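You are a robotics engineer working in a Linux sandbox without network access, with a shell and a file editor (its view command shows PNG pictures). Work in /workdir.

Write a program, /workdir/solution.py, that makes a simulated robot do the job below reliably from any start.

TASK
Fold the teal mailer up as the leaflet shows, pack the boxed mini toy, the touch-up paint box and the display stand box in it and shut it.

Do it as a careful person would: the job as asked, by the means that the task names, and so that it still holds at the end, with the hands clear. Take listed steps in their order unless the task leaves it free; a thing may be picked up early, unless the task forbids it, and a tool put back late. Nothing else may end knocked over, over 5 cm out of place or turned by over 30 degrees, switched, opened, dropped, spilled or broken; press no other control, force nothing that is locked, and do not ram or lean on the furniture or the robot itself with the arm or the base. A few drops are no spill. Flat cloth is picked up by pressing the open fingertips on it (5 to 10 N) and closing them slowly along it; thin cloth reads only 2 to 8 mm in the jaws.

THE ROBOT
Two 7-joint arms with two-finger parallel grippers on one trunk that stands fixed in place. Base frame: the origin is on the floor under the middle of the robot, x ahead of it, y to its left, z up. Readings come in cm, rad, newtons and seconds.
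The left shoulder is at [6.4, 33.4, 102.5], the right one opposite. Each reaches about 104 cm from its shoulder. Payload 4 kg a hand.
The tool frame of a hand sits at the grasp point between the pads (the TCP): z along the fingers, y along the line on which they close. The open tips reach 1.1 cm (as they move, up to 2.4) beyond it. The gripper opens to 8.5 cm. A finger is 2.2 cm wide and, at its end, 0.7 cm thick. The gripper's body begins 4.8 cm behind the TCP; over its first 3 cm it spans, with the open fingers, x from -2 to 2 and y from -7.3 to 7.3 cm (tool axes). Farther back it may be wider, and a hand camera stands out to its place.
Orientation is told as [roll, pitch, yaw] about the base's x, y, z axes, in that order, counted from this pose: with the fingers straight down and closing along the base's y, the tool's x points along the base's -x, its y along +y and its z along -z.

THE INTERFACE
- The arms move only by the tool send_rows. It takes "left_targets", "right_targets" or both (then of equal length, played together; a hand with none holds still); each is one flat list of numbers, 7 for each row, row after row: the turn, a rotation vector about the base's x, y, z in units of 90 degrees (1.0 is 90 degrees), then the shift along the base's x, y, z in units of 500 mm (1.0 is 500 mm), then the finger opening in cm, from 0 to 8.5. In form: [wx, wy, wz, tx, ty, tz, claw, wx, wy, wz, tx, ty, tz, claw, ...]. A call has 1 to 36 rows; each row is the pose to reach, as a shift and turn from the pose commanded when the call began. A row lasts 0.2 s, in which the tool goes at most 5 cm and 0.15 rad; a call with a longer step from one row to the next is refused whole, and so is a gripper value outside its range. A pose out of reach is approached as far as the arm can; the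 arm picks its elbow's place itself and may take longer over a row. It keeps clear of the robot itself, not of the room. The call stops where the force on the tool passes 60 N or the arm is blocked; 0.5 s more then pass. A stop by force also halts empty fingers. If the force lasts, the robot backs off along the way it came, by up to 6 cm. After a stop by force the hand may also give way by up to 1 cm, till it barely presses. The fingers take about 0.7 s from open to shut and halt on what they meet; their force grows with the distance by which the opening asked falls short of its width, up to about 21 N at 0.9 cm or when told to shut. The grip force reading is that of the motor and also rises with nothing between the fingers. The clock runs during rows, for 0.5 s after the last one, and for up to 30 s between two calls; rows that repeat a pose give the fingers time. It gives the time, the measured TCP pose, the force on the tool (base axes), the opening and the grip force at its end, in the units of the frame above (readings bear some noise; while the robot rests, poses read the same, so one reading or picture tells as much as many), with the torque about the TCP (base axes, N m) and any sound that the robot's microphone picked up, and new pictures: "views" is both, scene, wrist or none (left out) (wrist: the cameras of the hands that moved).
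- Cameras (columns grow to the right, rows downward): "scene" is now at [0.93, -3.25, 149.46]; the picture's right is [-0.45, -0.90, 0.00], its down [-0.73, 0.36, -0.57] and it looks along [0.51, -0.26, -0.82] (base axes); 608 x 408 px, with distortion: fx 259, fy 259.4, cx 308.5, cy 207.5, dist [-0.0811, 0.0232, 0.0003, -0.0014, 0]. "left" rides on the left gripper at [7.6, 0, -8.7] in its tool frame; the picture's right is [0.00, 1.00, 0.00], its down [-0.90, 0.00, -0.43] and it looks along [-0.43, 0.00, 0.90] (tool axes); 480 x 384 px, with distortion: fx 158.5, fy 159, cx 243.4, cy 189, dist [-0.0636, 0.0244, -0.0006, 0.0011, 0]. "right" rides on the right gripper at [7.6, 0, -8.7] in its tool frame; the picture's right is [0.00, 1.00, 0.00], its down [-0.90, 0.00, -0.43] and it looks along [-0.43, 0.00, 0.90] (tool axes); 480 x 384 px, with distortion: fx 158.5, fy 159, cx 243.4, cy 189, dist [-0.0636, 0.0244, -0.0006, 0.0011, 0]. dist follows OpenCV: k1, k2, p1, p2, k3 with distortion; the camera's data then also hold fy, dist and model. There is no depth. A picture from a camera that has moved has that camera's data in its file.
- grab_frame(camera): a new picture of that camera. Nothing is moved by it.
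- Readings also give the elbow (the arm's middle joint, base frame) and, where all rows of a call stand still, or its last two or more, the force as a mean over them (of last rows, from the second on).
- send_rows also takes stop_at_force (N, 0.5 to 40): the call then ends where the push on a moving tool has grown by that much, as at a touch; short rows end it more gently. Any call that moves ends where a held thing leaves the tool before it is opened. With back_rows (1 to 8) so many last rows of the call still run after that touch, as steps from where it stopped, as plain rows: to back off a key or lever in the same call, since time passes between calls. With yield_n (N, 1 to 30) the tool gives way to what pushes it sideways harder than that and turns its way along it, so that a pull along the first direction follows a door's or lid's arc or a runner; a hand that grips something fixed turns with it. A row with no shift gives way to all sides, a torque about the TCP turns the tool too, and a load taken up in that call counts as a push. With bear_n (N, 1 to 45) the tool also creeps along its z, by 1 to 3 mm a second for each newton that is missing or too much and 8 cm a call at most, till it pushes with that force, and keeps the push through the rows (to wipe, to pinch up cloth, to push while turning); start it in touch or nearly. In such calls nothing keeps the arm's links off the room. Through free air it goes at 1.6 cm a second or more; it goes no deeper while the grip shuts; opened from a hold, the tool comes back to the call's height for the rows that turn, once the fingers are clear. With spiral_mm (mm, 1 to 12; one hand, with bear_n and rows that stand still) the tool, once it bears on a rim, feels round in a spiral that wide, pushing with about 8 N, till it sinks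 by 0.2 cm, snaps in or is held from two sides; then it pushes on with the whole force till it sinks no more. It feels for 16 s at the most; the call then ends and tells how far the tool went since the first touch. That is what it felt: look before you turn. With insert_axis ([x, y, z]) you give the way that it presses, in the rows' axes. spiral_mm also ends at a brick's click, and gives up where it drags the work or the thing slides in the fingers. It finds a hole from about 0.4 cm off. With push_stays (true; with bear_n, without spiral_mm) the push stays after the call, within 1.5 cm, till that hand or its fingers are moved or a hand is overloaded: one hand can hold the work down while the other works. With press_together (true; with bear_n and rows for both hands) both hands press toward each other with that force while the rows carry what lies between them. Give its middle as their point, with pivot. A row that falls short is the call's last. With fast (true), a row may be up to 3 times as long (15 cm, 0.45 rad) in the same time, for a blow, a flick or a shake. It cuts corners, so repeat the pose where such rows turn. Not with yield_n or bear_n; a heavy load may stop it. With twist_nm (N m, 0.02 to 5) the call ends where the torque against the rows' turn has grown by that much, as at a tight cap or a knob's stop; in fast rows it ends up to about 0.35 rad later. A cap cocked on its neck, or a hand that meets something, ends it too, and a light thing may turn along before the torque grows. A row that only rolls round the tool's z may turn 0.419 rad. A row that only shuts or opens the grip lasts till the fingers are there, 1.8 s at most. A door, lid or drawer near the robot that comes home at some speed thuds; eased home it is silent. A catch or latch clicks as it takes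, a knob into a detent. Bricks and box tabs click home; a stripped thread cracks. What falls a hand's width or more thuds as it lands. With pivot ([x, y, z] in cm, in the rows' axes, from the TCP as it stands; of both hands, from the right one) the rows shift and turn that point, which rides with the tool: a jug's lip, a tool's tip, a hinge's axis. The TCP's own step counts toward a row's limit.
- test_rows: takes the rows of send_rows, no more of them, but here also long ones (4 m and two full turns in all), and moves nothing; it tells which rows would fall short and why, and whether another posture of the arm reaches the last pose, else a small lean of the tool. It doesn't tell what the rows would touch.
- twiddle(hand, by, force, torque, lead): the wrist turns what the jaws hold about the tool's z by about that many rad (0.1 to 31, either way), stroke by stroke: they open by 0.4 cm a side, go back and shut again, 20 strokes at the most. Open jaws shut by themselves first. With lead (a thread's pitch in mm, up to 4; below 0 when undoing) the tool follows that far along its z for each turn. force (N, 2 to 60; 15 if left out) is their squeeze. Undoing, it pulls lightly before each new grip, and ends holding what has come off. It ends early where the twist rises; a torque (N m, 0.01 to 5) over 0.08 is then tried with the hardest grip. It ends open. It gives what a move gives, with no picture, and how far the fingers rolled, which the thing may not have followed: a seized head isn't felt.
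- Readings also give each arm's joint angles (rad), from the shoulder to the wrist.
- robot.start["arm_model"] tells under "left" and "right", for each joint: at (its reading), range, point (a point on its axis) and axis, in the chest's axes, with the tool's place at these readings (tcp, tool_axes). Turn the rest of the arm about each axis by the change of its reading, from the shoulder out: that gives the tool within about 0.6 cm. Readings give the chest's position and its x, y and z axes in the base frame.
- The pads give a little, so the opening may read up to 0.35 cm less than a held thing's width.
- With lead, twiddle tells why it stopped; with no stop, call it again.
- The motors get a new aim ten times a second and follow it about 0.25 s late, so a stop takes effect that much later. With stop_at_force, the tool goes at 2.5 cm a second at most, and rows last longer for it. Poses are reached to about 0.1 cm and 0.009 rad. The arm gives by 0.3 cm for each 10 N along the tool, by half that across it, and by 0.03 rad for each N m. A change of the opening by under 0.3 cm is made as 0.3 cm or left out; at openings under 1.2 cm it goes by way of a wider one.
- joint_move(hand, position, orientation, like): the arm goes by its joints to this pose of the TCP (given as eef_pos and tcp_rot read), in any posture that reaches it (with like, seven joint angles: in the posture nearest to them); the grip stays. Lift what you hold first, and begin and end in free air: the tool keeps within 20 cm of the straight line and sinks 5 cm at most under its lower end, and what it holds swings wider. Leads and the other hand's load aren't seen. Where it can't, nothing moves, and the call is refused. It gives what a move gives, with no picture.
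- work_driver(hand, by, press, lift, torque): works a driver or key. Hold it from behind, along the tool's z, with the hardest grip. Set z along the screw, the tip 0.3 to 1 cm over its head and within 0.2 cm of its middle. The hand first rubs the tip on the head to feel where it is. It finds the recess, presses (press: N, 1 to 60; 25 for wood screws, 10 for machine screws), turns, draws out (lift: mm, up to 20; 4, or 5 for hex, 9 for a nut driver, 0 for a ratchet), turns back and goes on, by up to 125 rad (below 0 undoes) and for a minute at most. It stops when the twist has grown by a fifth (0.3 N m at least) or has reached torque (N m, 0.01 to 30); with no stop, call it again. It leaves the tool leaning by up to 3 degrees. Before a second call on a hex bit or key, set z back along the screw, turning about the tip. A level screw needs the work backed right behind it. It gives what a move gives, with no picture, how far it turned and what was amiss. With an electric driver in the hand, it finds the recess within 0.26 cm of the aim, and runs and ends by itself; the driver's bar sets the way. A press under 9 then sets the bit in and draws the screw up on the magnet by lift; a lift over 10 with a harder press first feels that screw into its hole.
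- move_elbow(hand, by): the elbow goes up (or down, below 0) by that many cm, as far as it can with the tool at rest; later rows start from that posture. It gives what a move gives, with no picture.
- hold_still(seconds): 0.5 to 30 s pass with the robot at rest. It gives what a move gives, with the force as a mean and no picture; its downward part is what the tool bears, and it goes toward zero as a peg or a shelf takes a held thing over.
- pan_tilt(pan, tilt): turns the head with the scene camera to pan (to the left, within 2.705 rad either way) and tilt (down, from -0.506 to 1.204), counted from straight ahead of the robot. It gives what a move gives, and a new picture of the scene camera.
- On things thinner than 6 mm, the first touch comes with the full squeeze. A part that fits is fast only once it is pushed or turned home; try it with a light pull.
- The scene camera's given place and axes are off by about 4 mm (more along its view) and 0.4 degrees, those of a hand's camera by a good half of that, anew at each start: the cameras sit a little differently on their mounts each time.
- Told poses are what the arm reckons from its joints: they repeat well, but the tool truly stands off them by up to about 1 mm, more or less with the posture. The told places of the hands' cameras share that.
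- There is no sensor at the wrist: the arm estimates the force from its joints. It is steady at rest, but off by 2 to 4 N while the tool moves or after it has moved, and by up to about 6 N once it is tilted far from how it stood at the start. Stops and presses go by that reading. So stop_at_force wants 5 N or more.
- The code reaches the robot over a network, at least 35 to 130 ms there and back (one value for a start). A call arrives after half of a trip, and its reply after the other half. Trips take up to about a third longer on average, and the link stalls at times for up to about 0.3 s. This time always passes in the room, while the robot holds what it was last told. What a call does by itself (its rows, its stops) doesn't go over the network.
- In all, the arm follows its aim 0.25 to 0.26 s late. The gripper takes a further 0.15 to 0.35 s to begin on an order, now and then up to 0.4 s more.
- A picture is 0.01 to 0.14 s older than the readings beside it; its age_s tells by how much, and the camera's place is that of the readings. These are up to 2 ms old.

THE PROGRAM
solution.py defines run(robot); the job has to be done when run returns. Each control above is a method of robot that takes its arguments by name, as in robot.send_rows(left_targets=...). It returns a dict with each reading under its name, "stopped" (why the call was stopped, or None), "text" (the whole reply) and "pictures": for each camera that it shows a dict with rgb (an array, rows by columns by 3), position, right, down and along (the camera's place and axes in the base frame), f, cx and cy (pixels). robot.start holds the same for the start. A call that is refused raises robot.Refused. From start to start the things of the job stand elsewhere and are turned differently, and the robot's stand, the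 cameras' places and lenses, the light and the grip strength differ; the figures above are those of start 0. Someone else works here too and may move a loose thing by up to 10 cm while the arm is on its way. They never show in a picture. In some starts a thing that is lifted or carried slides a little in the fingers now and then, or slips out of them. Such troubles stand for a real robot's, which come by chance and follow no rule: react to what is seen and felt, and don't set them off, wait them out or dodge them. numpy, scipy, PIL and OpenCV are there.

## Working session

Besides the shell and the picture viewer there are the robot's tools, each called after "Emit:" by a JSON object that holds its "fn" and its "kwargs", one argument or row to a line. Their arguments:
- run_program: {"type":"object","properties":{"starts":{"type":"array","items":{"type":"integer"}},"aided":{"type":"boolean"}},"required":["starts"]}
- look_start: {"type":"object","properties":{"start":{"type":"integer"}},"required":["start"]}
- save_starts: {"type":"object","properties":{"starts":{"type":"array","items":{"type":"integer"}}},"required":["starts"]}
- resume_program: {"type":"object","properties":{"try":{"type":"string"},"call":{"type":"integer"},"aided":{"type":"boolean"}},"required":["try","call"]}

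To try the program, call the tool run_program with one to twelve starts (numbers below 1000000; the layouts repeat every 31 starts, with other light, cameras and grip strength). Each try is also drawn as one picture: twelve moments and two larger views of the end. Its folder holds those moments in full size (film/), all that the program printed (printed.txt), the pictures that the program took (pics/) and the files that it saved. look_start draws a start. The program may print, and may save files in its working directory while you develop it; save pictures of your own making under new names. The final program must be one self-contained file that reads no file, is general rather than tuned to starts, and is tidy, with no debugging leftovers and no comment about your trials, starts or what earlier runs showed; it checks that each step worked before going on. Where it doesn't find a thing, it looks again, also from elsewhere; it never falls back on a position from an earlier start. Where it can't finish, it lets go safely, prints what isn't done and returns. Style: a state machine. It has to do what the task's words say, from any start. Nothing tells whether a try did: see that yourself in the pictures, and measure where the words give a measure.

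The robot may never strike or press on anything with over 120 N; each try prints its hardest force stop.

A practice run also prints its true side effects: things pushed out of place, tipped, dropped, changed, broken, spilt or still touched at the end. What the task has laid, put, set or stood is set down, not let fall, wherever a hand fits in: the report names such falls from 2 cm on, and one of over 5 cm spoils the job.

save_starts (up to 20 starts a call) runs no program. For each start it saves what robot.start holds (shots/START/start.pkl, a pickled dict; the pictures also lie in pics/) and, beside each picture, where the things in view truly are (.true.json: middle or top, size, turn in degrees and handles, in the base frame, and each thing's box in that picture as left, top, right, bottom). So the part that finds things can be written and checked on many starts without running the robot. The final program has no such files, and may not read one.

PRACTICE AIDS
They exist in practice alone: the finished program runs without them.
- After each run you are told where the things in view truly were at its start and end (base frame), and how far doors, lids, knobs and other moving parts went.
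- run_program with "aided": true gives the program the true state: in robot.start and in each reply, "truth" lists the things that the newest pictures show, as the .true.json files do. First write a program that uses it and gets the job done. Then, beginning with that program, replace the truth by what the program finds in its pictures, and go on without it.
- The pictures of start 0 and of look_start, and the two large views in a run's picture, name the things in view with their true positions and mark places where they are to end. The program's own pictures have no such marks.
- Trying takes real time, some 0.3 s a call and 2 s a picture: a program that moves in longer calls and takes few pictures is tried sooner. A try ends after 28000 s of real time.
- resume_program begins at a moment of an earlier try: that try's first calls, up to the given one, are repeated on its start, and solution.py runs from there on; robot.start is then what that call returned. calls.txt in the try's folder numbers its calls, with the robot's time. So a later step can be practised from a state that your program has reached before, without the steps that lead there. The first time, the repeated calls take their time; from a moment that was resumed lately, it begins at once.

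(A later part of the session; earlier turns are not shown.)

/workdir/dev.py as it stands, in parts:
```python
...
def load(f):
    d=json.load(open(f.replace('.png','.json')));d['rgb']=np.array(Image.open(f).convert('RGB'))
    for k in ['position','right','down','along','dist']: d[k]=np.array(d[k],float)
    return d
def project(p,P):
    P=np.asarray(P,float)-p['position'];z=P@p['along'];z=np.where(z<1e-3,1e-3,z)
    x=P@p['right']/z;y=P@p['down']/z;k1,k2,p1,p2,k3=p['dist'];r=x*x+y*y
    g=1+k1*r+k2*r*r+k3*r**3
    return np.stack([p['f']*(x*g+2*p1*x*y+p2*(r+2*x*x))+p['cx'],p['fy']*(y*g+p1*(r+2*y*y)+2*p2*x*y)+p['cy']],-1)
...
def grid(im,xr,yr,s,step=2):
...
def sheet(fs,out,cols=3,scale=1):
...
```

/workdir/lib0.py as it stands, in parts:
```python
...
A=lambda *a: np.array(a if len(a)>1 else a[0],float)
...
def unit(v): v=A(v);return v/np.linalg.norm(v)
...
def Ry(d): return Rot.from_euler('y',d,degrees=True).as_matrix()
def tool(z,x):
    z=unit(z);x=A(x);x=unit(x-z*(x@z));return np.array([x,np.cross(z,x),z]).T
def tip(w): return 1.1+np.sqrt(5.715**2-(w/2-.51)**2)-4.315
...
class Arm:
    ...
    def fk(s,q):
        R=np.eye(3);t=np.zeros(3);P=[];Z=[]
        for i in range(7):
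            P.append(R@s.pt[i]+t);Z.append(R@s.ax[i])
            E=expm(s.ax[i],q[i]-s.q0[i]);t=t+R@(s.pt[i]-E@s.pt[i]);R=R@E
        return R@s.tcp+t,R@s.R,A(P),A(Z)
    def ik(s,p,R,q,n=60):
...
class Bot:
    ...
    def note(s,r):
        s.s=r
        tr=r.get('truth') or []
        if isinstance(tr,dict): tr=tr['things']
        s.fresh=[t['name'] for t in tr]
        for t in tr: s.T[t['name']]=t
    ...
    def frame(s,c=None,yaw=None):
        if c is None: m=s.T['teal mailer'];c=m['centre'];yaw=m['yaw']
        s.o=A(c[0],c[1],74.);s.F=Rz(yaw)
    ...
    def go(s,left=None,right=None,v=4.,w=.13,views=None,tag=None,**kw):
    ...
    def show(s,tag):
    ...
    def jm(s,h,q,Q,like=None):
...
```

Emit:
{"fn": "run_program", "kwargs": {
  "starts": [3],
  "aided": true
}}

```text
start 3: the program ran to its end; ended at 45 s after 25 calls; force stops 0; side effects: mailer is still touched; picture: runs/006_start3/film.png
truly, at the start (base frame, cm): teal mailer middle [55.7, -9.2, 74.1], turned -52.0 degrees; boxed mini toy middle [49.4, 18.5, 75.3], turned 152.0 degrees; teal mailer inside top [56.0, -9.0, 74.3], turned -52.0 degrees; touch-up paint box middle [89.2, -6.7, 74.9], turned -165.0 degrees; display stand box middle [80.3, -19.5, 74.8], turned 36.0 degrees; teal mailer left lid wing middle [64.0, 10.5, 74.1], turned to 0.0 degrees (shut 90.0, open 0.0); teal mailer left back ear middle [55.8, 5.7, 74.1], turned to 0.0 degrees (shut 90.0, open 0.0); teal mailer left inner wall middle [43.8, 6.2, 74.1], turned to 0.0 degrees (shut 90.0, open 0.0); teal mailer left wall top middle [45.9, 3.5, 74.1], turned to 0.0 degrees (shut 90.0, open 0.0); teal mailer right front ear middle [55.5, -24.1, 74.1], turned to -0.0 degrees (shut 90.0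, open 0.0); teal mailer left outer wall middle [48.1, 0.7, 74.1], turned to 0.0 degrees (shut 90.0, open 0.0); teal mailer front wall middle [48.3, -14.8, 74.1], turned to 0.0 degrees (shut 90.0, open 0.0); mailer leaflet middle [86.0, 21.5, 88.2], turned -45.0 degrees; teal mailer lid middle [70.3, 2.0, 74.1], turned to -0.0 degrees (shut 90.0, open 0.0); teal mailer back wall middle [63.1, -3.5, 74.1], turned to -0.0 degrees (shut 90.0, open 0.0); teal mailer right outer wall middle [63.3, -19.1, 74.1], turned to 0.0 degrees (shut 90.0, open 0.0)
truly, at the end (base frame, cm): teal mailer middle [55.6, -9.1, 74.1], turned -52.0 degrees; boxed mini toy middle [49.4, 18.5, 75.3], turned 152.0 degrees; teal mailer inside top [56.0, -8.9, 74.3], turned -52.0 degrees; touch-up paint box middle [89.2, -6.7, 74.9], turned -165.0 degrees; display stand box middle [80.3, -19.5, 74.8], turned 36.0 degrees; teal mailer back wall middle [63.0, -3.5, 74.1], turned to -0.0 degrees (shut 90.0, open 0.0); teal mailer front wall middle [48.3, -14.8, 74.1], turned to 0.0 degrees (shut 90.0, open 0.0); teal mailer left outer wall middle [48.0, 0.8, 74.2], turned to 0.0 degrees (shut 90.0, open 0.0); teal mailer left back ear middle [55.8, 5.8, 74.2], turned to 0.0 degrees (shut 90.0, open 0.0); teal mailer right outer wall middle [63.2, -19.0, 74.2], turned to 0.0 degrees (shut 90.0, open 0.0); teal mailer right back ear middle [70.1, -12.9, 74.2], turned to 0.0 degrees (shut 90.0, open 0.0); teal mailer right inner wall middle [67.5, -24.5, 74.2], turned to -0.0 degrees (shut 90.0, open 0.0); teal mailer left wall top middle [45.9, 3.6, 74.2], turned to -0.0 degrees (shut 90.0, open 0.0); teal mailer left front ear middle [41.2, -5.4, 74.2], turned to 0.0 degrees (shut 90.0, open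 0.0); teal mailer lid middle [70.3, 2.1, 74.1], turned to 0.0 degrees (shut 90.0, open 0.0); teal mailer right front ear middle [55.5, -24.0, 74.2], turned to 0.0 degrees (shut 90.0, open 0.0)
truly, parts that move: teal mailer left lid wing turns from 90 (shut) to 0 (open) degrees: 0 at the start, 0 to 0 on the way, 0 at the end; teal mailer left back ear turns from 90 (shut) to 0 (open) degrees: 0 at the start, 0 to 0 on the way, 0 at the end; teal mailer left inner wall turns from 90 (shut) to 0 (open) degrees: 0 at the start, 0 to 0 on the way, 0 at the end; teal mailer left wall top turns from 90 (shut) to 0 (open) degrees: 0 at the start, 0 to 0 on the way, -0 at the end; teal mailer right front ear turns from 90 (shut) to 0 (open) degrees: -0 at the start, -0 to -0 on the way, 0 at the end; teal mailer left outer wall turns from 90 (shut) to 0 (open) degrees: 0 at the start, 0 to 0 on the way, 0 at the end; teal mailer front wall turns from 90 (shut) to 0 (open) degrees: 0 at the start, 0 to 0 on the way, 0 at the end; teal mailer lid turns from 90 (shut) to 0 (open) degrees: -0 at the start, -0 to -0 on the way, 0 at the end
 tip[-0.03  2.    1.51] F[-2.5 -1.3  0.2] w0.0 r tip[24.47  0.02 -0.02] F[-1.1 -0.5  4.3] w0.0 
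        | M[0.  0.  0.1] yaw-52.0 t0
[21.9] z=-0.4: l tip[-0.02  1.99  1.51] F[-2.5 -1.3  0.3] w0.0 r tip[24.48  0.02 -0.02] F[-1.8 -1.7  7.2] w0.0 
        | M[0.  0.  0.1] yaw-52.0 t0
[23.2] z=0.5: l tip[-0.01  2.01  1.5 ] F[-2.5 -1.3  0.2] w0.0 r tip[24.48  0.06  0.47] F[ 0.4  0.8 -1.5] w0.0 
        | M[0.  0.  0.1] yaw-52.0 t0
   stopped stopped in row 10 (left hand): the force on the tool changed by as much as was asked; the commanded pose now lies on the row's line, as far along as the tool got
[25.8] hold: l tip[-0.    1.99  0.57] F[-3.7 -0.2  3.8] w0.0 r tip[24.47  0.07  0.49] F[-0.   1.3 -1.7] w0.0 
        | M[0.  0.  0.1] yaw-52.0 t0
[28.4] x=23.5: l tip[0.03 1.98 0.57] F[-3.1 -0.4  3.1] w0.0 r tip[23.49  0.02  0.05] F[ 1.3  0.1 -0.4] w0.0 
        | M[0.  0.  0.1] yaw-52.0 t0
[29.6] x=23.3: l tip[0.03 1.98 0.57] F[-3.  -0.5  3.1] w0.0 r tip[23.29  0.01  0.05] F[ 1.3 -0.8 -1.5] w0.0 
        | M[0.  0.  0.1] yaw-52.0 t0
[30.7] x=23.2: l tip[0.03 1.98 0.57] F[-3.1 -0.4  3.1] w0.0 r tip[23.21  0.09  0.05] F[ 1.4 -0.  -0.6] w0.0 
        | M[0.  0.  0.1] yaw-52.0 t0
[31.9] x=23.1: l tip[0.02 2.   0.57] F[-3.2 -0.3  3.1] w0.0 r tip[23.07  0.02  0.05] F[2.5 1.  0.3] w0.0 
        | M[0.  0.  0.1] yaw-53.0 t0
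[33.0] x=23.0: l tip[0.02 2.   0.57] F[-3.2 -0.1  3.2] w0.0 r tip[23.    0.07  0.12] F[2.5 1.2 0.5] w0.0 
        | M[-0.1 -0.   0.1] yaw-52.0 t0
[34.2] a=3: l tip[0.02 2.   0.57] F[-3.1  0.   3.1] w0.0 r tip[22.96  0.13  0.74] F[-0.5  1.4 -1.6] w0.0 
        | M[-0.1 -0.   0.1] yaw-52.0 t0
[35.4] a=6: l tip[0.03 2.   0.57] F[-3.1 -0.1  3.1] w0.0 r tip[22.94  0.05  1.43] F[ 0.4  1.6 -1.5] w0.0 
        | M[-0.1 -0.   0.1] yaw-52.0 t0
[36.9] a=10: l tip[0.03 2.   0.57] F[-3.2 -0.1  3.2] w0.0 r tip[22.87  0.11  2.33] F[ 2.2  0.4 -1.5] w0.0 
        | M[-0.1 -0.   0.1] yaw-52.0 t0
[39.0] a=20: l tip[0.03 2.   0.57] F[-3.2 -0.1  3.2] w0.0 r tip[22.18  0.07  4.63] F[-0.1  1.3 -1.6] w0.0 
        | M[-0.1 -0.   0.1] yaw-52.0 t0
[41.2] a=30: l tip[0.03 2.   0.57] F[-3.  -0.2  3.1] w0.0 r tip[21.2   0.1   6.71] F[ 0.4  1.1 -1.7] w0.0 
        | M[-0.1 -0.   0.1] yaw-52.0 t0
[44.2] a=45: l tip[0.03 2.   0.57] F[-3.  -0.2  3.1] w0.0 r tip[19.1   0.04  9.45] F[0.1 0.8 0.1] w0.0 
        | M[-0.1 -0.   0.1] yaw-52.0 t0
[45.1] rel: l tip[0.02 2.   0.57] F[-3.3 -0.1  2.9] w0.0 r tip[25.92  0.01 11.96] F[-0.5  1.  -0.6] w0.0 
        | M[-0.1 -0.   0.1] yaw-52.0 t0
```

```bash
cd /workdir; head -c 2600 runs/006_start3/printed.txt | grep -v '|'; cat > exp.py <<'EOF'
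def run(robot):
    b=Bot(robot);b.frame((55.7,-9.2),-52.3)
    L=tool((.35,0,-1),(-1,0,0));Rr=tool((0,0,-1),(0,1,0));b.jm('right',(23,0,20),Rr)
    b.go(left=[((-2,2,12),L,0),((-2,2,1.5),L,0)],right=[((23.6,0,12),Rr,0),((24.5,0,1.5),Rr,0)])
    b.go(left=[((-2,2,-.3),L,0)],right=[((24.5,0,.08),Rr,0)],v=.5,tag='hold')
    for x in [23.2,23.0,22.9]:
        b.go(right=[((x,0,.08),Rr,0)]*3,v=.3,tag=f'x={x}')
    for a in [10,20,45,70]:
        c,s_=np.cos(np.radians(a)),np.sin(np.radians(a))
        b.go(right=[((16.3+6.15*c+.45,0,.08+6.15*s_),Rr,0)],v=.3,tag=f'a={a}',views='both')
    b.go(right=[((26,0,8),Rr,0)],tag='rel',views='both')
    b.note(robot.hold_still(seconds=10));b.show('later')
EOF
cat lib0.py exp.py > solution.py
```

```text
<class 'list'>
   jm right [-0.099, 0.953, -0.59, 0.756, 0.469, 1.527, 0.367] None
[9.5] above: l tip[-0.05  2.01  1.46] F[-2.2 -0.7  0.4] w0.0 r tip[24.53 -0.03  1.47] F[ 1.5  0.2 -0.7] w0.0 
   stopped stopped in row 11 (right hand): the force on the tool changed by as much as was asked; the commanded pose now lies on the row's line, as far along as the tool got
[12.2] table: l tip[-0.02  1.99  1.51] F[-2.5 -1.4  0.3] w0.0 r tip[24.53 -0.05  0.01] F[-0.2  1.   1.2] w0.0 
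time_s: 12.2
left_eef_pos: [56.75, -7.32, 77.85]
left_tcp_rot: [0.004, -0.338, -0.913]
left_contact_force: [-2.6, 1.1, 0.3]
left_moment: [-0.12, -0.32, 0.22]
left_gripper_width: 0.0
left_gripper_force: 29.9
left_joint angles: [0.194, 1.077, -0.85, 1.445, 1.056, 0.714, 2.691]
left_elbow: [42.3, 26.7, 122.9]
right_eef_pos: [70.66, -28.64, 76.49]
right_tcp_rot: [0.0, 0.0, -2.482]
right_contact_force: [0.7, 0.8, 1.2]
right_moment: [-0.07, 0.17, -0.06]
right_gripper_width: 0.0
right_gripper_force: 30.6
right_joint angles: [-0.129, 1.141, -0.511, 0.969, 0.511, 1.14, 0.33]
right_elbow: [43.71, -38.51, 120.29]
right joints allow a turn about the tool's z of: [4.014, -2.967]
chest position: [-0.01, 0.02, 102.47]
chest axes: [[1.0, 0.0, 0.0], [0.0, 1.0, 0.0], [0.0, 0.0, 1.0]]
head pan, tilt: [0.145, 0.883]
stopped in row 11 (right hand): the force on the tool changed by as much as was asked; the commanded pose now lies on the row's line, as far along as the tool got
[13.6] z=0.5: l tip[-0.03  2.    1.51] F[-2.5 -1.3  0.3] w0.0 r tip[24.47 -0.    0.45] F[ 0.9  0.5 -1.4] w0.0 
[15.0] z=0.2: l tip[-0.03  2.    1.51] F[-2.5 -1.2  0.2] w0.0 r tip[24.45 -0.01  0.16] F[-0.   1.8  0.4] w0.0 
[16.4] z=0.1: l tip[-0.03  2.    1.51] F[-2.5 -1.3  0.3] w0.0 r tip[24.47  0.01  0.07] F[0.5 0.9 0.1] w0.0 
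[17.7] z=0: l tip[-0.03  2.    1.51] F[-2.5 -1.4  0.2] w0.0 r tip[24.47  0.02 -0.02] F[-0.4  0.3  1.1] w0.0 
[19.1] z=-0.1: l tip[-0.03  2.    1.51] F[-2.5 -1.2  0.3] w0.0 r tip[24.47  0.02 -0.02] F[-0.6 -0.   2.8] w0.0 
[20.5] z=-0.2: l tip[-0.03  2.    1.51] F[-2.5 -1.3  0.2] w0.0 r tip[24.47  0.02 -0.02] F[-1.1 -0.5  4.3] w0.0 
[21.9] z=-0.4: l tip[-0.02  1.99  1.51] F[-2.5 -1.3  0.3] w0.0 r tip[24.48  0.02 -0.02] F[-1.8 -1.7  7.2] w0.0 
[23.2] z=0.5: l tip[-0.01  2.01  1.5 ] F[-2
```

Emit:
{"fn": "run_program", "kwargs": {
  "starts": [3],
  "aided": true
}}

```text
start 3: the program ran to its end; ended at 34 s after 12 calls; force stops 0; side effects: mailer is still touched; picture: runs/007_start3/film.png
truly, at the start (base frame, cm): teal mailer middle [55.7, -9.2, 74.1], turned -52.0 degrees; boxed mini toy middle [49.4, 18.5, 75.3], turned 152.0 degrees; teal mailer inside top [56.0, -9.0, 74.3], turned -52.0 degrees; touch-up paint box middle [89.2, -6.7, 74.9], turned -165.0 degrees; display stand box middle [80.3, -19.5, 74.8], turned 36.0 degrees; teal mailer left lid wing middle [64.0, 10.5, 74.1], turned to 0.0 degrees (shut 90.0, open 0.0); teal mailer left back ear middle [55.8, 5.7, 74.1], turned to 0.0 degrees (shut 90.0, open 0.0); teal mailer left inner wall middle [43.8, 6.2, 74.1], turned to 0.0 degrees (shut 90.0, open 0.0); teal mailer left wall top middle [45.9, 3.5, 74.1], turned to 0.0 degrees (shut 90.0, open 0.0); teal mailer right front ear middle [55.5, -24.1, 74.1], turned to -0.0 degrees (shut 90.0, open 0.0); teal mailer left outer wall middle [48.1, 0.7, 74.1], turned to 0.0 degrees (shut 90.0, open 0.0); teal mailer front wall middle [48.3, -14.8, 74.1], turned to 0.0 degrees (shut 90.0, open 0.0); mailer leaflet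 middle [86.0, 21.5, 88.2], turned -45.0 degrees; teal mailer lid middle [70.3, 2.0, 74.1], turned to -0.0 degrees (shut 90.0, open 0.0); teal mailer back wall middle [63.1, -3.5, 74.1], turned to -0.0 degrees (shut 90.0, open 0.0); teal mailer right outer wall middle [63.3, -19.1, 74.1], turned to 0.0 degrees (shut 90.0, open 0.0)
truly, at the end (base frame, cm): teal mailer middle [55.7, -9.2, 74.1], turned -52.0 degrees; boxed mini toy middle [49.4, 18.5, 75.3], turned 152.0 degrees; teal mailer inside top [56.0, -9.0, 74.3], turned -52.0 degrees; touch-up paint box middle [89.2, -6.7, 74.9], turned -165.0 degrees; display stand box middle [80.3, -19.5, 74.8], turned 36.0 degrees; teal mailer back wall middle [63.1, -3.6, 74.1], turned to 0.0 degrees (shut 90.0, open 0.0); teal mailer left outer wall middle [48.1, 0.7, 74.1], turned to 0.0 degrees (shut 90.0, open 0.0); teal mailer left back ear middle [55.8, 5.7, 74.2], turned to 0.0 degrees (shut 90.0, open 0.0); teal mailer front wall middle [48.3, -14.9, 74.2], turned to 0.0 degrees (shut 90.0, open 0.0); teal mailer right inner wall middle [67.5, -24.6, 74.2], turned to 0.0 degrees (shut 90.0, open 0.0); teal mailer left wall top middle [46.0, 3.4, 74.2], turned to -0.0 degrees (shut 90.0, open 0.0); teal mailer right wall top middle [65.4, -21.9, 74.2], turned to -0.0 degrees (shut 90.0, open 0.0); teal mailer left front ear middle [41.3, -5.5, 74.2], turned to 0.0 degrees (shut 90.0, open 0.0); teal mailer right outer wall middle [63.3, -19.1, 74.2], turned to 0.0 degrees (shut 90.0, open 0.0); teal mailer right back ear middle [70.1, -13.0, 74.2], turned to 0.0 degrees (shut 90.0, open 0.0); teal mailer lid middle [70.3, 2.0, 74.1], turned to -0.0 degrees (shut 90.0, open 0.0)
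truly, parts that move: teal mailer left lid wing turns from 90 (shut) to 0 (open) degrees: 0 at the start, 0 to 0 on the way, 0 at the end; teal mailer left back ear turns from 90 (shut) to 0 (open) degrees: 0 at the start, 0 to 0 on the way, 0 at the end; teal mailer left inner wall turns from 90 (shut) to 0 (open) degrees: 0 at the start, 0 to 0 on the way, 0 at the end; teal mailer left wall top turns from 90 (shut) to 0 (open) degrees: 0 at the start, 0 to 0 on the way, -0 at the end; teal mailer right front ear turns from 90 (shut) to 0 (open) degrees: -0 at the start, -0 to -0 on the way, 0 at the end; teal mailer left outer wall turns from 90 (shut) to 0 (open) degrees: 0 at the start, 0 to 0 on the way, 0 at the end; teal mailer front wall turns from 90 (shut) to 0 (open) degrees: 0 at the start, 0 to 0 on the way, 0 at the end; teal mailer lid turns from 90 (shut) to 0 (open) degrees: -0 at the start, -0 to -0 on the way, -0 at the end
   jm right [-0.099, 0.953, -0.59, 0.756, 0.469, 1.527, 0.367] None
[10.9] hold: l tip[-1.92  2.03  0.52] F[-4.6 -1.4 13.2] w0.0 r tip[24.54 -0.04  0.06] F[-0.4  0.7  0.2] w0.0 
        | M[0.  0.  0.1] yaw-52.0 t0
[12.9] x=23.2: l tip[-1.92  2.03  0.52] F[-4.6 -1.4 13.2] w0.0 r tip[23.18  0.02  0.1 ] F[1.9 1.5 0.1] w0.0 
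        | M[0.  0.  0.1] yaw-52.0 t0
[14.1] x=23.0: l tip[-1.92  2.03  0.52] F[-4.5 -1.3 13.2] w0.0 r tip[23.05 -0.01  0.19] F[2.2 0.2 2.3] w0.0 
        | M[0.  0.  0.1] yaw-52.0 t0
[15.2] x=22.9: l tip[-1.91  2.02  0.52] F[-4.5 -1.3 13.2] w0.0 r tip[23.    0.01  0.21] F[ 2.7 -0.2  3.5] w0.0 
        | M[0.  0.  0.1] yaw-52.0 t0
[16.6] a=10: l tip[-1.91  2.02  0.52] F[-4.6 -1.4 13.1] w0.0 r tip[22.79  0.05  1.21] F[-0.6  0.7 -2.2] w0.0 
        | M[0.  0.  0.1] yaw-52.0 t0
[18.0] a=20: l tip[-1.91  2.02  0.52] F[-4.5 -1.4 13.1] w0.0 r tip[22.49  0.02  2.25] F[ 1.3  1.2 -1.9] w0.0 
        | M[0.  0.  0.1] yaw-52.0 t0
[20.4] a=45: l tip[-1.91  2.02  0.52] F[-4.6 -1.4 13.2] w0.0 r tip[21.04  0.03  4.47] F[ 0.5  1.3 -0.5] w0.0 
        | M[0.  0.  0.1] yaw-52.0 t0
[22.8] a=70: l tip[-1.91  2.02  0.52] F[-4.5 -1.4 13.2] w0.0 r tip[18.87  0.03  5.88] F[ 1.4  0.3 -0.8] w0.0 
        | M[0.  0.  0.1] yaw-52.0 t0
[23.8] rel: l tip[-1.91  2.03  0.52] F[-4.3 -1.2 12.7] w0.0 r tip[26.06 -0.07  7.98] F[-0.1  2.5  0.1] w0.0 
        | M[0.  0.  0.1] yaw-52.0 t0
[34.3] later: l tip[-1.9   2.02  0.52] F[-4.5 -1.3 13.1] w0.0 r tip[26.03 -0.05  8.03] F[-0.5  1.9 -0.2] w0.0 
        | M[0.  0.  0.1] yaw-52.0 t0
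```

```bash
cd /workdir; cat >> lib0.py <<'EOF'
CAMP=A(7.6,0,-8.7);CAMR=np.array([[0,1,0],[-0.9025,0,-0.4306],[-0.4306,0,0.9025]]).T
def campose(c,look,down,claw=8.5):
    a=unit(A(look)-c);r=unit(np.cross(down,a));d=np.cross(a,r)
    R=np.array([r,d,a]).T@CAMR.T
    return A(c)-R@CAMP+R[:,2]*tip(claw),R
EOF
cat > exp.py <<'EOF'
def run(robot):
    b=Bot(robot);b.frame((0,0),0)
    T=A(55,-8,32)
    for k,(D,off,dz) in enumerate([(19,0,2),(30,0,8)]):
        c=T+A(0,D,dz)
        p,R=campose(c,T+A(0,0,dz),(0,0,-1))
        if k==0: b.jm('left',p,R)
        else: b.go(left=[(p,R,8.5)])
        for x in [(1,0,0),(0,-1,0)]:
            Q=tool((0,0,-1),x)
            if k==0 and x[0]==1: b.jm('right',T,Q)
            for w in [8.5,3,0]:
                b.go(right=[(T,Q,w)]*5,tag=f'{x} {w}');r=robot.grab_frame(camera='left')
                pickle.dump((r['pictures']['left'],b.s['right_eef_pos'],b.s['right_tcp_rot']),open(f'g{k}_{abs(x[1])}_{w}.pkl','wb'))
EOF
cat lib0.py exp.py > solution.py
```

```text
(no output)
```

Emit:
{"fn": "run_program", "kwargs": {
  "starts": [3]
}}

```text
start 3: the program crashed; ended at 0 s after 1 calls; force stops 0; side effects: none; picture: runs/008_start3/film.png
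truly, at the start (base frame, cm): teal mailer middle [55.7, -9.2, 74.1], turned -52.0 degrees; boxed mini toy middle [49.4, 18.5, 75.3], turned 152.0 degrees; teal mailer inside top [56.0, -9.0, 74.3], turned -52.0 degrees; touch-up paint box middle [89.2, -6.7, 74.9], turned -165.0 degrees; display stand box middle [80.3, -19.5, 74.8], turned 36.0 degrees; teal mailer left lid wing middle [64.0, 10.5, 74.1], turned to 0.0 degrees (shut 90.0, open 0.0); teal mailer left back ear middle [55.8, 5.7, 74.1], turned to 0.0 degrees (shut 90.0, open 0.0); teal mailer left inner wall middle [43.8, 6.2, 74.1], turned to 0.0 degrees (shut 90.0, open 0.0); teal mailer left wall top middle [45.9, 3.5, 74.1], turned to 0.0 degrees (shut 90.0, open 0.0); teal mailer right front ear middle [55.5, -24.1, 74.1], turned to -0.0 degrees (shut 90.0, open 0.0); teal mailer left outer wall middle [48.1, 0.7, 74.1], turned to 0.0 degrees (shut 90.0, open 0.0); teal mailer front wall middle [48.3, -14.8, 74.1], turned to 0.0 degrees (shut 90.0, open 0.0); mailer leaflet middle [86.0, 21.5, 88.2], turned -45.0 degrees; teal mailer lid middle [70.3, 2.0, 74.1], turned to -0.0 degrees (shut 90.0, open 0.0); teal mailer back wall middle [63.1, -3.5, 74.1], turned to -0.0 degrees (shut 90.0, open 0.0); teal mailer right outer wall middle [63.3, -19.1, 74.1], turned to 0.0 degrees (shut 90.0, open 0.0)
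truly, at the end (base frame, cm): teal mailer middle [55.7, -9.2, 74.1], turned -52.0 degrees; boxed mini toy middle [49.4, 18.5, 75.3], turned 152.0 degrees; teal mailer inside top [56.0, -9.0, 74.3], turned -52.0 degrees; touch-up paint box middle [89.2, -6.7, 74.9], turned -165.0 degrees; display stand box middle [80.3, -19.5, 74.8], turned 36.0 degrees; teal mailer left lid wing middle [64.0, 10.5, 74.1], turned to 0.0 degrees (shut 90.0, open 0.0); teal mailer left back ear middle [55.8, 5.7, 74.1], turned to 0.0 degrees (shut 90.0, open 0.0); teal mailer left inner wall middle [43.8, 6.2, 74.1], turned to 0.0 degrees (shut 90.0, open 0.0); teal mailer left wall top middle [45.9, 3.5, 74.1], turned to 0.0 degrees (shut 90.0, open 0.0); teal mailer right front ear middle [55.5, -24.1, 74.1], turned to -0.0 degrees (shut 90.0, open 0.0); teal mailer left outer wall middle [48.1, 0.7, 74.1], turned to 0.0 degrees (shut 90.0, open 0.0); teal mailer front wall middle [48.3, -14.8, 74.1], turned to 0.0 degrees (shut 90.0, open 0.0); mailer leaflet middle [86.0, 21.5, 88.2], turned -45.0 degrees; teal mailer lid middle [70.3, 2.0, 74.1], turned to -0.0 degrees (shut 90.0, open 0.0); teal mailer back wall middle [63.1, -3.5, 74.1], turned to -0.0 degrees (shut 90.0, open 0.0); teal mailer right outer wall middle [63.3, -19.1, 74.1], turned to 0.0 degrees (shut 90.0, open 0.0)
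truly, parts that move: teal mailer left lid wing turns from 90 (shut) to 0 (open) degrees: 0 at the start, 0 to 0 on the way, 0 at the end; teal mailer left back ear turns from 90 (shut) to 0 (open) degrees: 0 at the start, 0 to 0 on the way, 0 at the end; teal mailer left inner wall turns from 90 (shut) to 0 (open) degrees: 0 at the start, 0 to 0 on the way, 0 at the end; teal mailer left wall top turns from 90 (shut) to 0 (open) degrees: 0 at the start, 0 to 0 on the way, 0 at the end; teal mailer right front ear turns from 90 (shut) to 0 (open) degrees: -0 at the start, -0 to -0 on the way, -0 at the end; teal mailer left outer wall turns from 90 (shut) to 0 (open) degrees: 0 at the start, 0 to 0 on the way, 0 at the end; teal mailer front wall turns from 90 (shut) to 0 (open) degrees: 0 at the start, 0 to 0 on the way, 0 at the end; teal mailer lid turns from 90 (shut) to 0 (open) degrees: -0 at the start, -0 to -0 on the way, -0 at the end
Traceback (most recent call last):
  File "solution.py", line 125, in run
    if k==0: b.jm('left',p,R)
             ~~~~^^^^^^^^^^^^
  File "solution.py", line 112, in jm
    r=s.r.joint_move(**a);s.note(r);s.cmd[h]=(p,Q);print('   jm',h,r[h+'_joint angles'],r['stopped'])
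Refused: it found no way there; nothing moved
```

```bash
cd /workdir; python3 - <<'EOF'
exec(open('lib0.py').read())
st=pickle.load(open('shots/3/start.pkl','rb'))
a=Arm(st,'left');r=Arm(st,'right')
print(r.fk([-0.129, 1.141, -0.511, 0.969, 0.511, 1.14, 0.33])[0], a.fk([0.194, 1.077, -0.85, 1.445, 1.056, 0.714, 2.691])[0])
T=A(55,-8,32)
for dn in [(0,0,-1),(0,0,1),(1,0,0),(-1,0,0)]:
    p,R=campose(T+A(0,19,2),T+A(0,0,2),dn)
    q,e=a.ik(p+A(0,0,74)-R[:,2]*1.1,R,st['left_joint angles']);print(dn,q.round(2),e,p)
EOF
sed -i 's/(0,0,-1))$/(0,0,1))/' exp.py; grep campose exp.py; cat lib0.py exp.py > solution.py
```

```text
[ 70.66310494 -28.59537485  76.48959828] [56.74946974 -7.36552598 77.80399736]
(0, 0, -1) [-0.54  1.68 -1.32  1.62 -0.87  0.82  2.52] 9.938242658260593e-06 [55.         -1.12274484 31.36359235]
(0, 0, 1) [-0.53  1.23 -1.78  1.49  0.58  0.85 -2.41] 7.915300066695705e-06 [55.         -1.12274484 36.63640765]
(1, 0, 0) [-0.29  1.46 -1.46  0.9  -0.16  1.41 -3.13] 3.1012401857329525e-05 [57.63640765 -1.12274484 34.        ]
(-1, 0, 0) [-0.58  0.98 -1.15  2.21 -2.31  0.69  1.91] 4.21950929305861e-06 [52.36359235 -1.12274484 34.        ]
        p,R=campose(c,T+A(0,0,dz),(0,0,1))
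```

```bash
cd /workdir; sed -i 's/\[(19,0,2),(30,0,8)\]/[(22,0,1),(30,0,8)]/; s/T=A(55,-8,32)/T=A(50,-10,25)/' exp.py; cat lib0.py exp.py > solution.py
```

```text
(no output)
```

Emit:
{"fn": "run_program", "kwargs": {
  "starts": [3],
  "aided": true
}}

```text
start 3: the program ran to its end; ended at 58 s after 27 calls; force stops 0; side effects: none; picture: runs/009_start3/film.png
truly, at the start (base frame, cm): teal mailer middle [55.7, -9.2, 74.1], turned -52.0 degrees; boxed mini toy middle [49.4, 18.5, 75.3], turned 152.0 degrees; teal mailer inside top [56.0, -9.0, 74.3], turned -52.0 degrees; touch-up paint box middle [89.2, -6.7, 74.9], turned -165.0 degrees; display stand box middle [80.3, -19.5, 74.8], turned 36.0 degrees; teal mailer left lid wing middle [64.0, 10.5, 74.1], turned to 0.0 degrees (shut 90.0, open 0.0); teal mailer left back ear middle [55.8, 5.7, 74.1], turned to 0.0 degrees (shut 90.0, open 0.0); teal mailer left inner wall middle [43.8, 6.2, 74.1], turned to 0.0 degrees (shut 90.0, open 0.0); teal mailer left wall top middle [45.9, 3.5, 74.1], turned to 0.0 degrees (shut 90.0, open 0.0); teal mailer right front ear middle [55.5, -24.1, 74.1], turned to -0.0 degrees (shut 90.0, open 0.0); teal mailer left outer wall middle [48.1, 0.7, 74.1], turned to 0.0 degrees (shut 90.0, open 0.0); teal mailer front wall middle [48.3, -14.8, 74.1], turned to 0.0 degrees (shut 90.0, open 0.0); mailer leaflet middle [86.0, 21.5, 88.2], turned -45.0 degrees; teal mailer lid middle [70.3, 2.0, 74.1], turned to -0.0 degrees (shut 90.0, open 0.0); teal mailer back wall middle [63.1, -3.5, 74.1], turned to -0.0 degrees (shut 90.0, open 0.0); teal mailer right outer wall middle [63.3, -19.1, 74.1], turned to 0.0 degrees (shut 90.0, open 0.0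)
truly, at the end (base frame, cm): teal mailer middle [55.7, -9.2, 74.1], turned -52.0 degrees; boxed mini toy middle [49.4, 18.5, 75.3], turned 152.0 degrees; teal mailer inside top [56.0, -9.0, 74.3], turned -52.0 degrees; touch-up paint box middle [89.2, -6.7, 74.9], turned -165.0 degrees; display stand box middle [80.3, -19.5, 74.8], turned 36.0 degrees; teal mailer front wall middle [48.3, -14.8, 74.1], turned to 0.0 degrees (shut 90.0, open 0.0); teal mailer left front ear middle [41.2, -5.5, 74.1], turned to -0.0 degrees (shut 90.0, open 0.0); teal mailer left outer wall middle [48.1, 0.7, 74.1], turned to 0.0 degrees (shut 90.0, open 0.0); teal mailer left wall top middle [45.9, 3.5, 74.1], turned to 0.0 degrees (shut 90.0, open 0.0); teal mailer back wall middle [63.1, -3.5, 74.1], turned to -0.0 degrees (shut 90.0, open 0.0); teal mailer right front ear middle [55.5, -24.1, 74.1], turned to -0.0 degrees (shut 90.0, open 0.0); teal mailer right outer wall middle [63.3, -19.1, 74.1], turned to 0.0 degrees (shut 90.0, open 0.0); teal mailer left back ear middle [55.8, 5.7, 74.1], turned to 0.0 degrees (shut 90.0, open 0.0); teal mailer left inner wall middle [43.8, 6.2, 74.1], turned to 0.0 degrees (shut 90.0, open 0.0); teal mailer right wall top middle [65.4, -21.9, 74.1], turned to 0.0 degrees (shut 90.0, open 0.0); teal mailer right back ear middle [70.1, -12.9, 74.1], turned to 0.0 degrees (shut 90.0, open 0.0)
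truly, parts that move: teal mailer left lid wing turns from 90 (shut) to 0 (open) degrees: 0 at the start, 0 to 0 on the way, 0 at the end; teal mailer left back ear turns from 90 (shut) to 0 (open) degrees: 0 at the start, 0 to 0 on the way, 0 at the end; teal mailer left inner wall turns from 90 (shut) to 0 (open) degrees: 0 at the start, 0 to 0 on the way, 0 at the end; teal mailer left wall top turns from 90 (shut) to 0 (open) degrees: 0 at the start, 0 to 0 on the way, 0 at the end; teal mailer right front ear turns from 90 (shut) to 0 (open) degrees: -0 at the start, -0 to -0 on the way, -0 at the end; teal mailer left outer wall turns from 90 (shut) to 0 (open) degrees: 0 at the start, 0 to 0 on the way, 0 at the end; teal mailer front wall turns from 90 (shut) to 0 (open) degrees: 0 at the start, 0 to 0 on the way, 0 at the end; teal mailer lid turns from 90 (shut) to 0 (open) degrees: -0 at the start, -0 to -0 on the way, -0 at the end
   jm left [-0.63, 1.283, -1.663, 1.775, 0.607, 0.62, -2.389] None
   jm right [0.187, 0.531, -0.492, 1.361, 0.253, 1.309, -0.682] None
[26.0] (1, 0, 0) 8.5: l tip[50.   -0.11 28.69] F[-5.4  2.2  0.4] w8.51 r tip[ 50.05 -10.    24.97] F[ 0.4  0.7 -0.4] w8.51 
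        | M[55.7 -9.2  0.1] yaw-52.0 t0
[28.0] (1, 0, 0) 3: l tip[50.   -0.11 28.69] F[-5.4  2.2  0.5] w8.51 r tip[ 50.   -10.01  24.98] F[ 0.4 -0.6 -1.4] w2.96 
        | M[55.7 -9.2  0.1] yaw-52.0 t0
[30.5] (1, 0, 0) 0: l tip[50.   -0.11 28.69] F[-5.4  2.2  0.4] w8.51 r tip[ 49.97 -10.    25.02] F[ 0.6  0.3 -1.2] w0.0 
        | M[55.7 -9.2  0.1] yaw-52.0 t0
[34.5] (0, -1, 0) 8.5: l tip[50.   -0.11 28.69] F[-5.4  2.2  0.4] w8.51 r tip[ 50.   -10.    25.01] F[0.5 1.  0.4] w8.51 
        | M[55.7 -9.2  0.1] yaw-52.0 t0
[36.6] (0, -1, 0) 3: l tip[50.   -0.11 28.69] F[-5.5  2.2  0.4] w8.51 r tip[ 50.01 -10.    25.01] F[ 1.3  0.  -0.3] w2.96 
        | M[55.7 -9.2  0.1] yaw-52.0 t0
[39.2] (0, -1, 0) 0: l tip[50.   -0.11 28.69] F[-5.4  2.2  0.4] w8.51 r tip[ 49.99 -10.03  25.05] F[ 0.9  0.2 -0.8] w0.0 
        | M[55.7 -9.2  0.1] yaw-52.0 t0
[44.6] (1, 0, 0) 8.5: l tip[50.01  7.88 35.61] F[-4.8  2.1 -0.1] w8.51 r tip[ 50.03 -10.    24.98] F[-0.2 -0.6  1.2] w8.51 
        | M[55.7 -9.2  0.1] yaw-52.0 t0
[46.7] (1, 0, 0) 3: l tip[50.01  7.88 35.61] F[-4.8  2.1 -0.2] w8.51 r tip[ 50.   -10.01  25.02] F[ 0.8  0.7 -1.5] w3.0 
        | M[55.7 -9.2  0.1] yaw-52.0 t0
[49.1] (1, 0, 0) 0: l tip[50.01  7.88 35.61] F[-4.8  2.1 -0.1] w8.51 r tip[ 50.   -10.    25.03] F[ 1.9  0.9 -1.6] w0.0 
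        | M[55.7 -9.2  0.1] yaw-52.0 t0
[53.2] (0, -1, 0) 8.5: l tip[50.01  7.88 35.61] F[-4.3  2.6  0.1] w8.51 r tip[ 49.99 -10.02  25.  ] F[ 0.8  0.6 -0.4] w8.51 
        | M[55.7 -9.2  0.1] yaw-52.0 t0
[55.2] (0, -1, 0) 3: l tip[50.01  7.88 35.61] F[-4.2  2.7  0.1] w8.51 r tip[ 50.   -10.05  25.01] F[-0.6 -0.3 -1.7] w3.04 
        | M[55.7 -9.2  0.1] yaw-52.0 t0
[57.6] (0, -1, 0) 0: l tip[50.01  7.88 35.61] F[-4.2  2.6  0. ] w8.51 r tip[ 50.   -10.06  24.94] F[-0.5 -0.3 -1.7] w0.0 
        | M[55.7 -9.2  0.1] yaw-52.0 t0
```

```bash
cd /workdir; ls runs/009_start3; cat > t.py <<'EOF'
from dev import *
def side(f,xr,zr,s):
    p,pos,r=pickle.load(open(f,'rb'))
    xs=np.arange(xr[0],xr[1],1/s);zs=np.arange(zr[1],zr[0],-1/s)
    P=np.array(pos)+xs[None,:,None]*np.array([1,0,0])+zs[:,None,None]*np.array([0,0,1])
    uv=project(p,P).astype(np.float32)
    im=cv2.remap(p['rgb'],uv[...,0],uv[...,1],cv2.INTER_CUBIC)
    im=(255*(im/255.)**.5).astype(np.uint8)
    return grid(im,xr,zr,s)
d='runs/009_start3/'
sheet([side(d+f'g0_{a}_{w}.pkl',(-10,12),(-4,18),26) for a,w in [(1,8.5),(1,3),(1,0),(0,8.5),(0,0)]]+[side(d+f'g1_0_0.pkl',(-16,28),(-4,40),13)],'tmp/a.png')
EOF
python3 t.py
```

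```text
calls.txt
film
film.png
g0_0_0.pkl
g0_0_3.pkl
g0_0_8.5.pkl
g0_1_0.pkl
g0_1_3.pkl
g0_1_8.5.pkl
g1_0_0.pkl
g1_0_3.pkl
g1_0_8.5.pkl
g1_1_0.pkl
g1_1_3.pkl
g1_1_8.5.pkl
pics
printed.txt
solution.py
```

View /workdir/tmp/a.png

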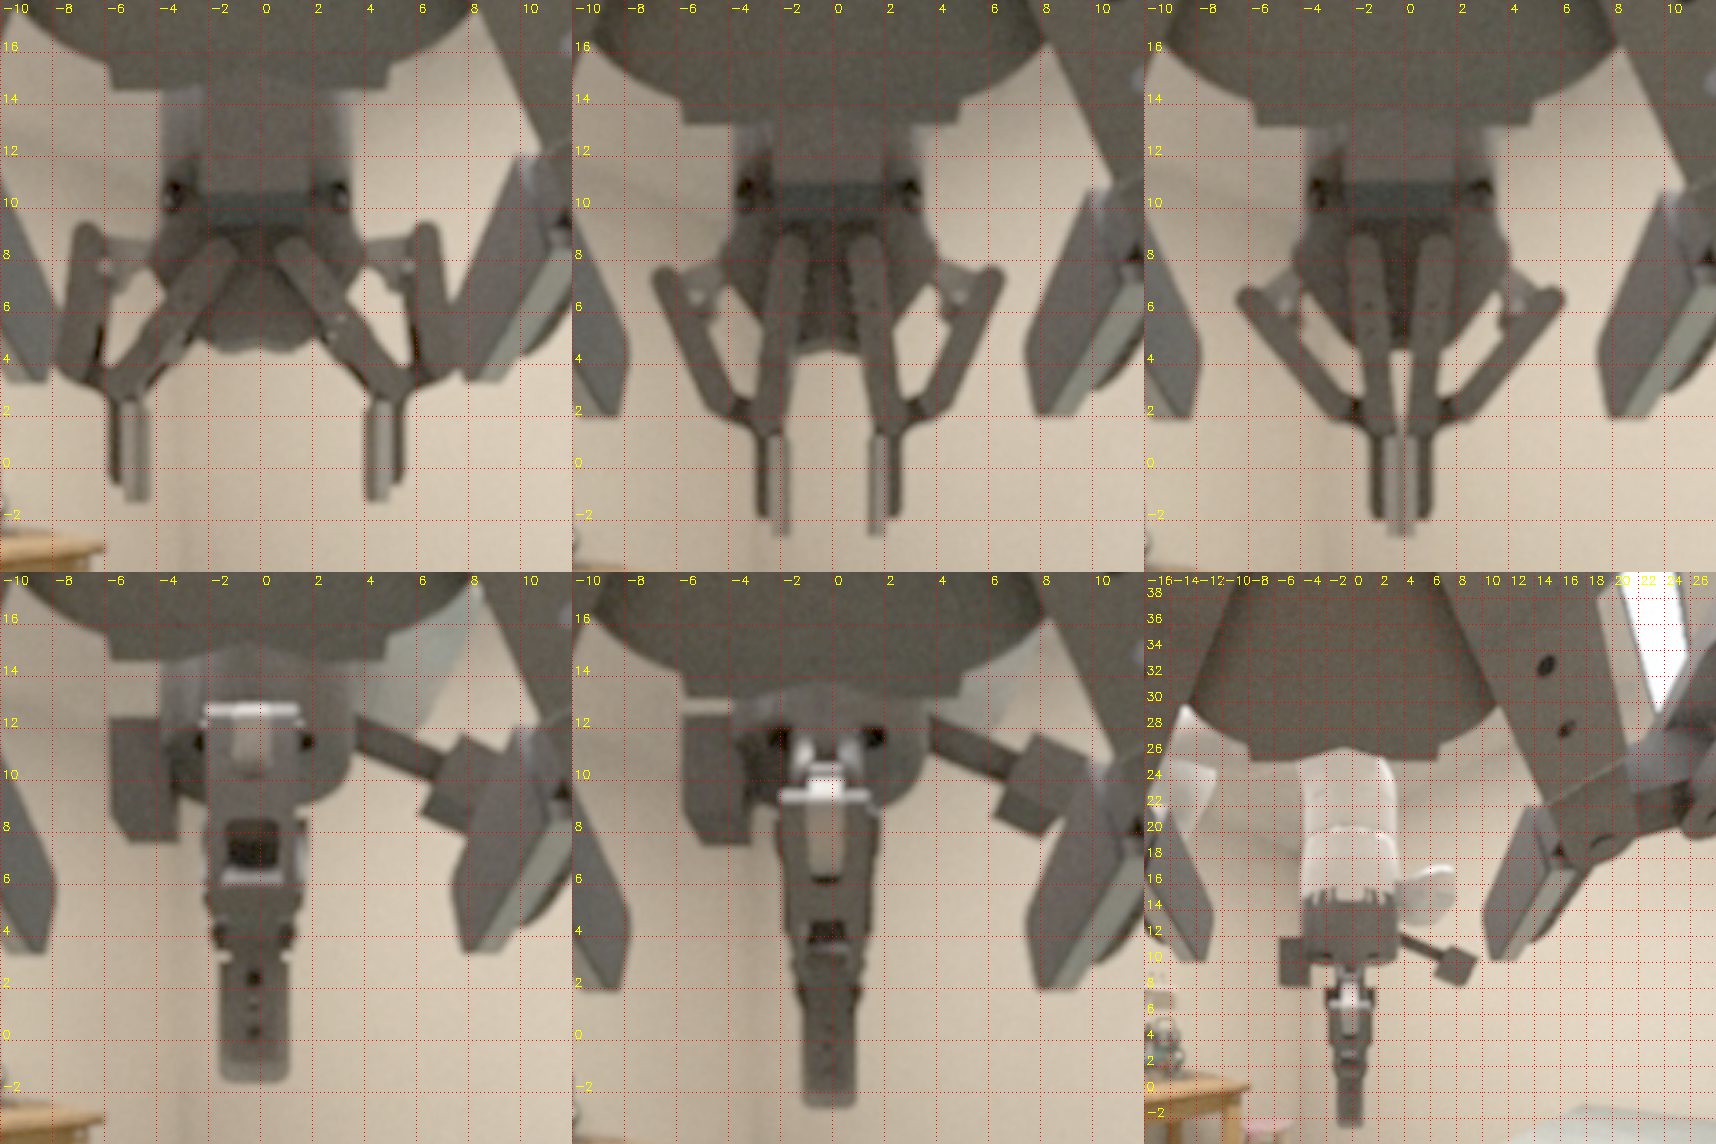

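```bash
cd /workdir; cat > exp.py <<'EOF'
def run(robot):
    b=Bot(robot);b.frame((55.7,-9.2),-52.3)
    L=tool((.35,0,-1),(-1,0,0));Rr=tool((0,0,-1),(0,1,0));b.jm('right',(23,0,20),Rr)
    b.go(left=[((-2,2,12),L,0),((-2,2,1.5),L,0)])
    b.go(left=[((-2,2,-.6),L,0)],v=.5)
    def trial(name,Q,w,corner,z):
        off=Q@A(corner)
        P=lambda x,z:(A(x,0,z)-off,Q,w)
        b.go(right=[P(23.3,6),P(23.3,1),P(23.3,z)],v=2)
        b.go(right=[P(22.5,z)]*2,v=.3,tag=name+' touch')
        b.go(right=[P(22.25,z)]*2,v=.3,tag=name+' push')
        b.go(right=[P(22.25,.6),P(22.15,1.2),P(21.8,2.2)],v=.3,tag=name+' lift',views='wrist')
        b.go(right=[P(25,2.2),P(25,8)],tag='rel',views='wrist')
    trial('inner',Ry(5)@Rr,6,(0,3*np.sign(Rr[0,1]),0),0.02)
    Q=tool((0,0,-1),(1,0,0))
    trial('narrow',Q,0,(-1.1,0,0),0.0)
EOF
cat lib0.py exp.py > solution.py
```

```text
(no output)
```

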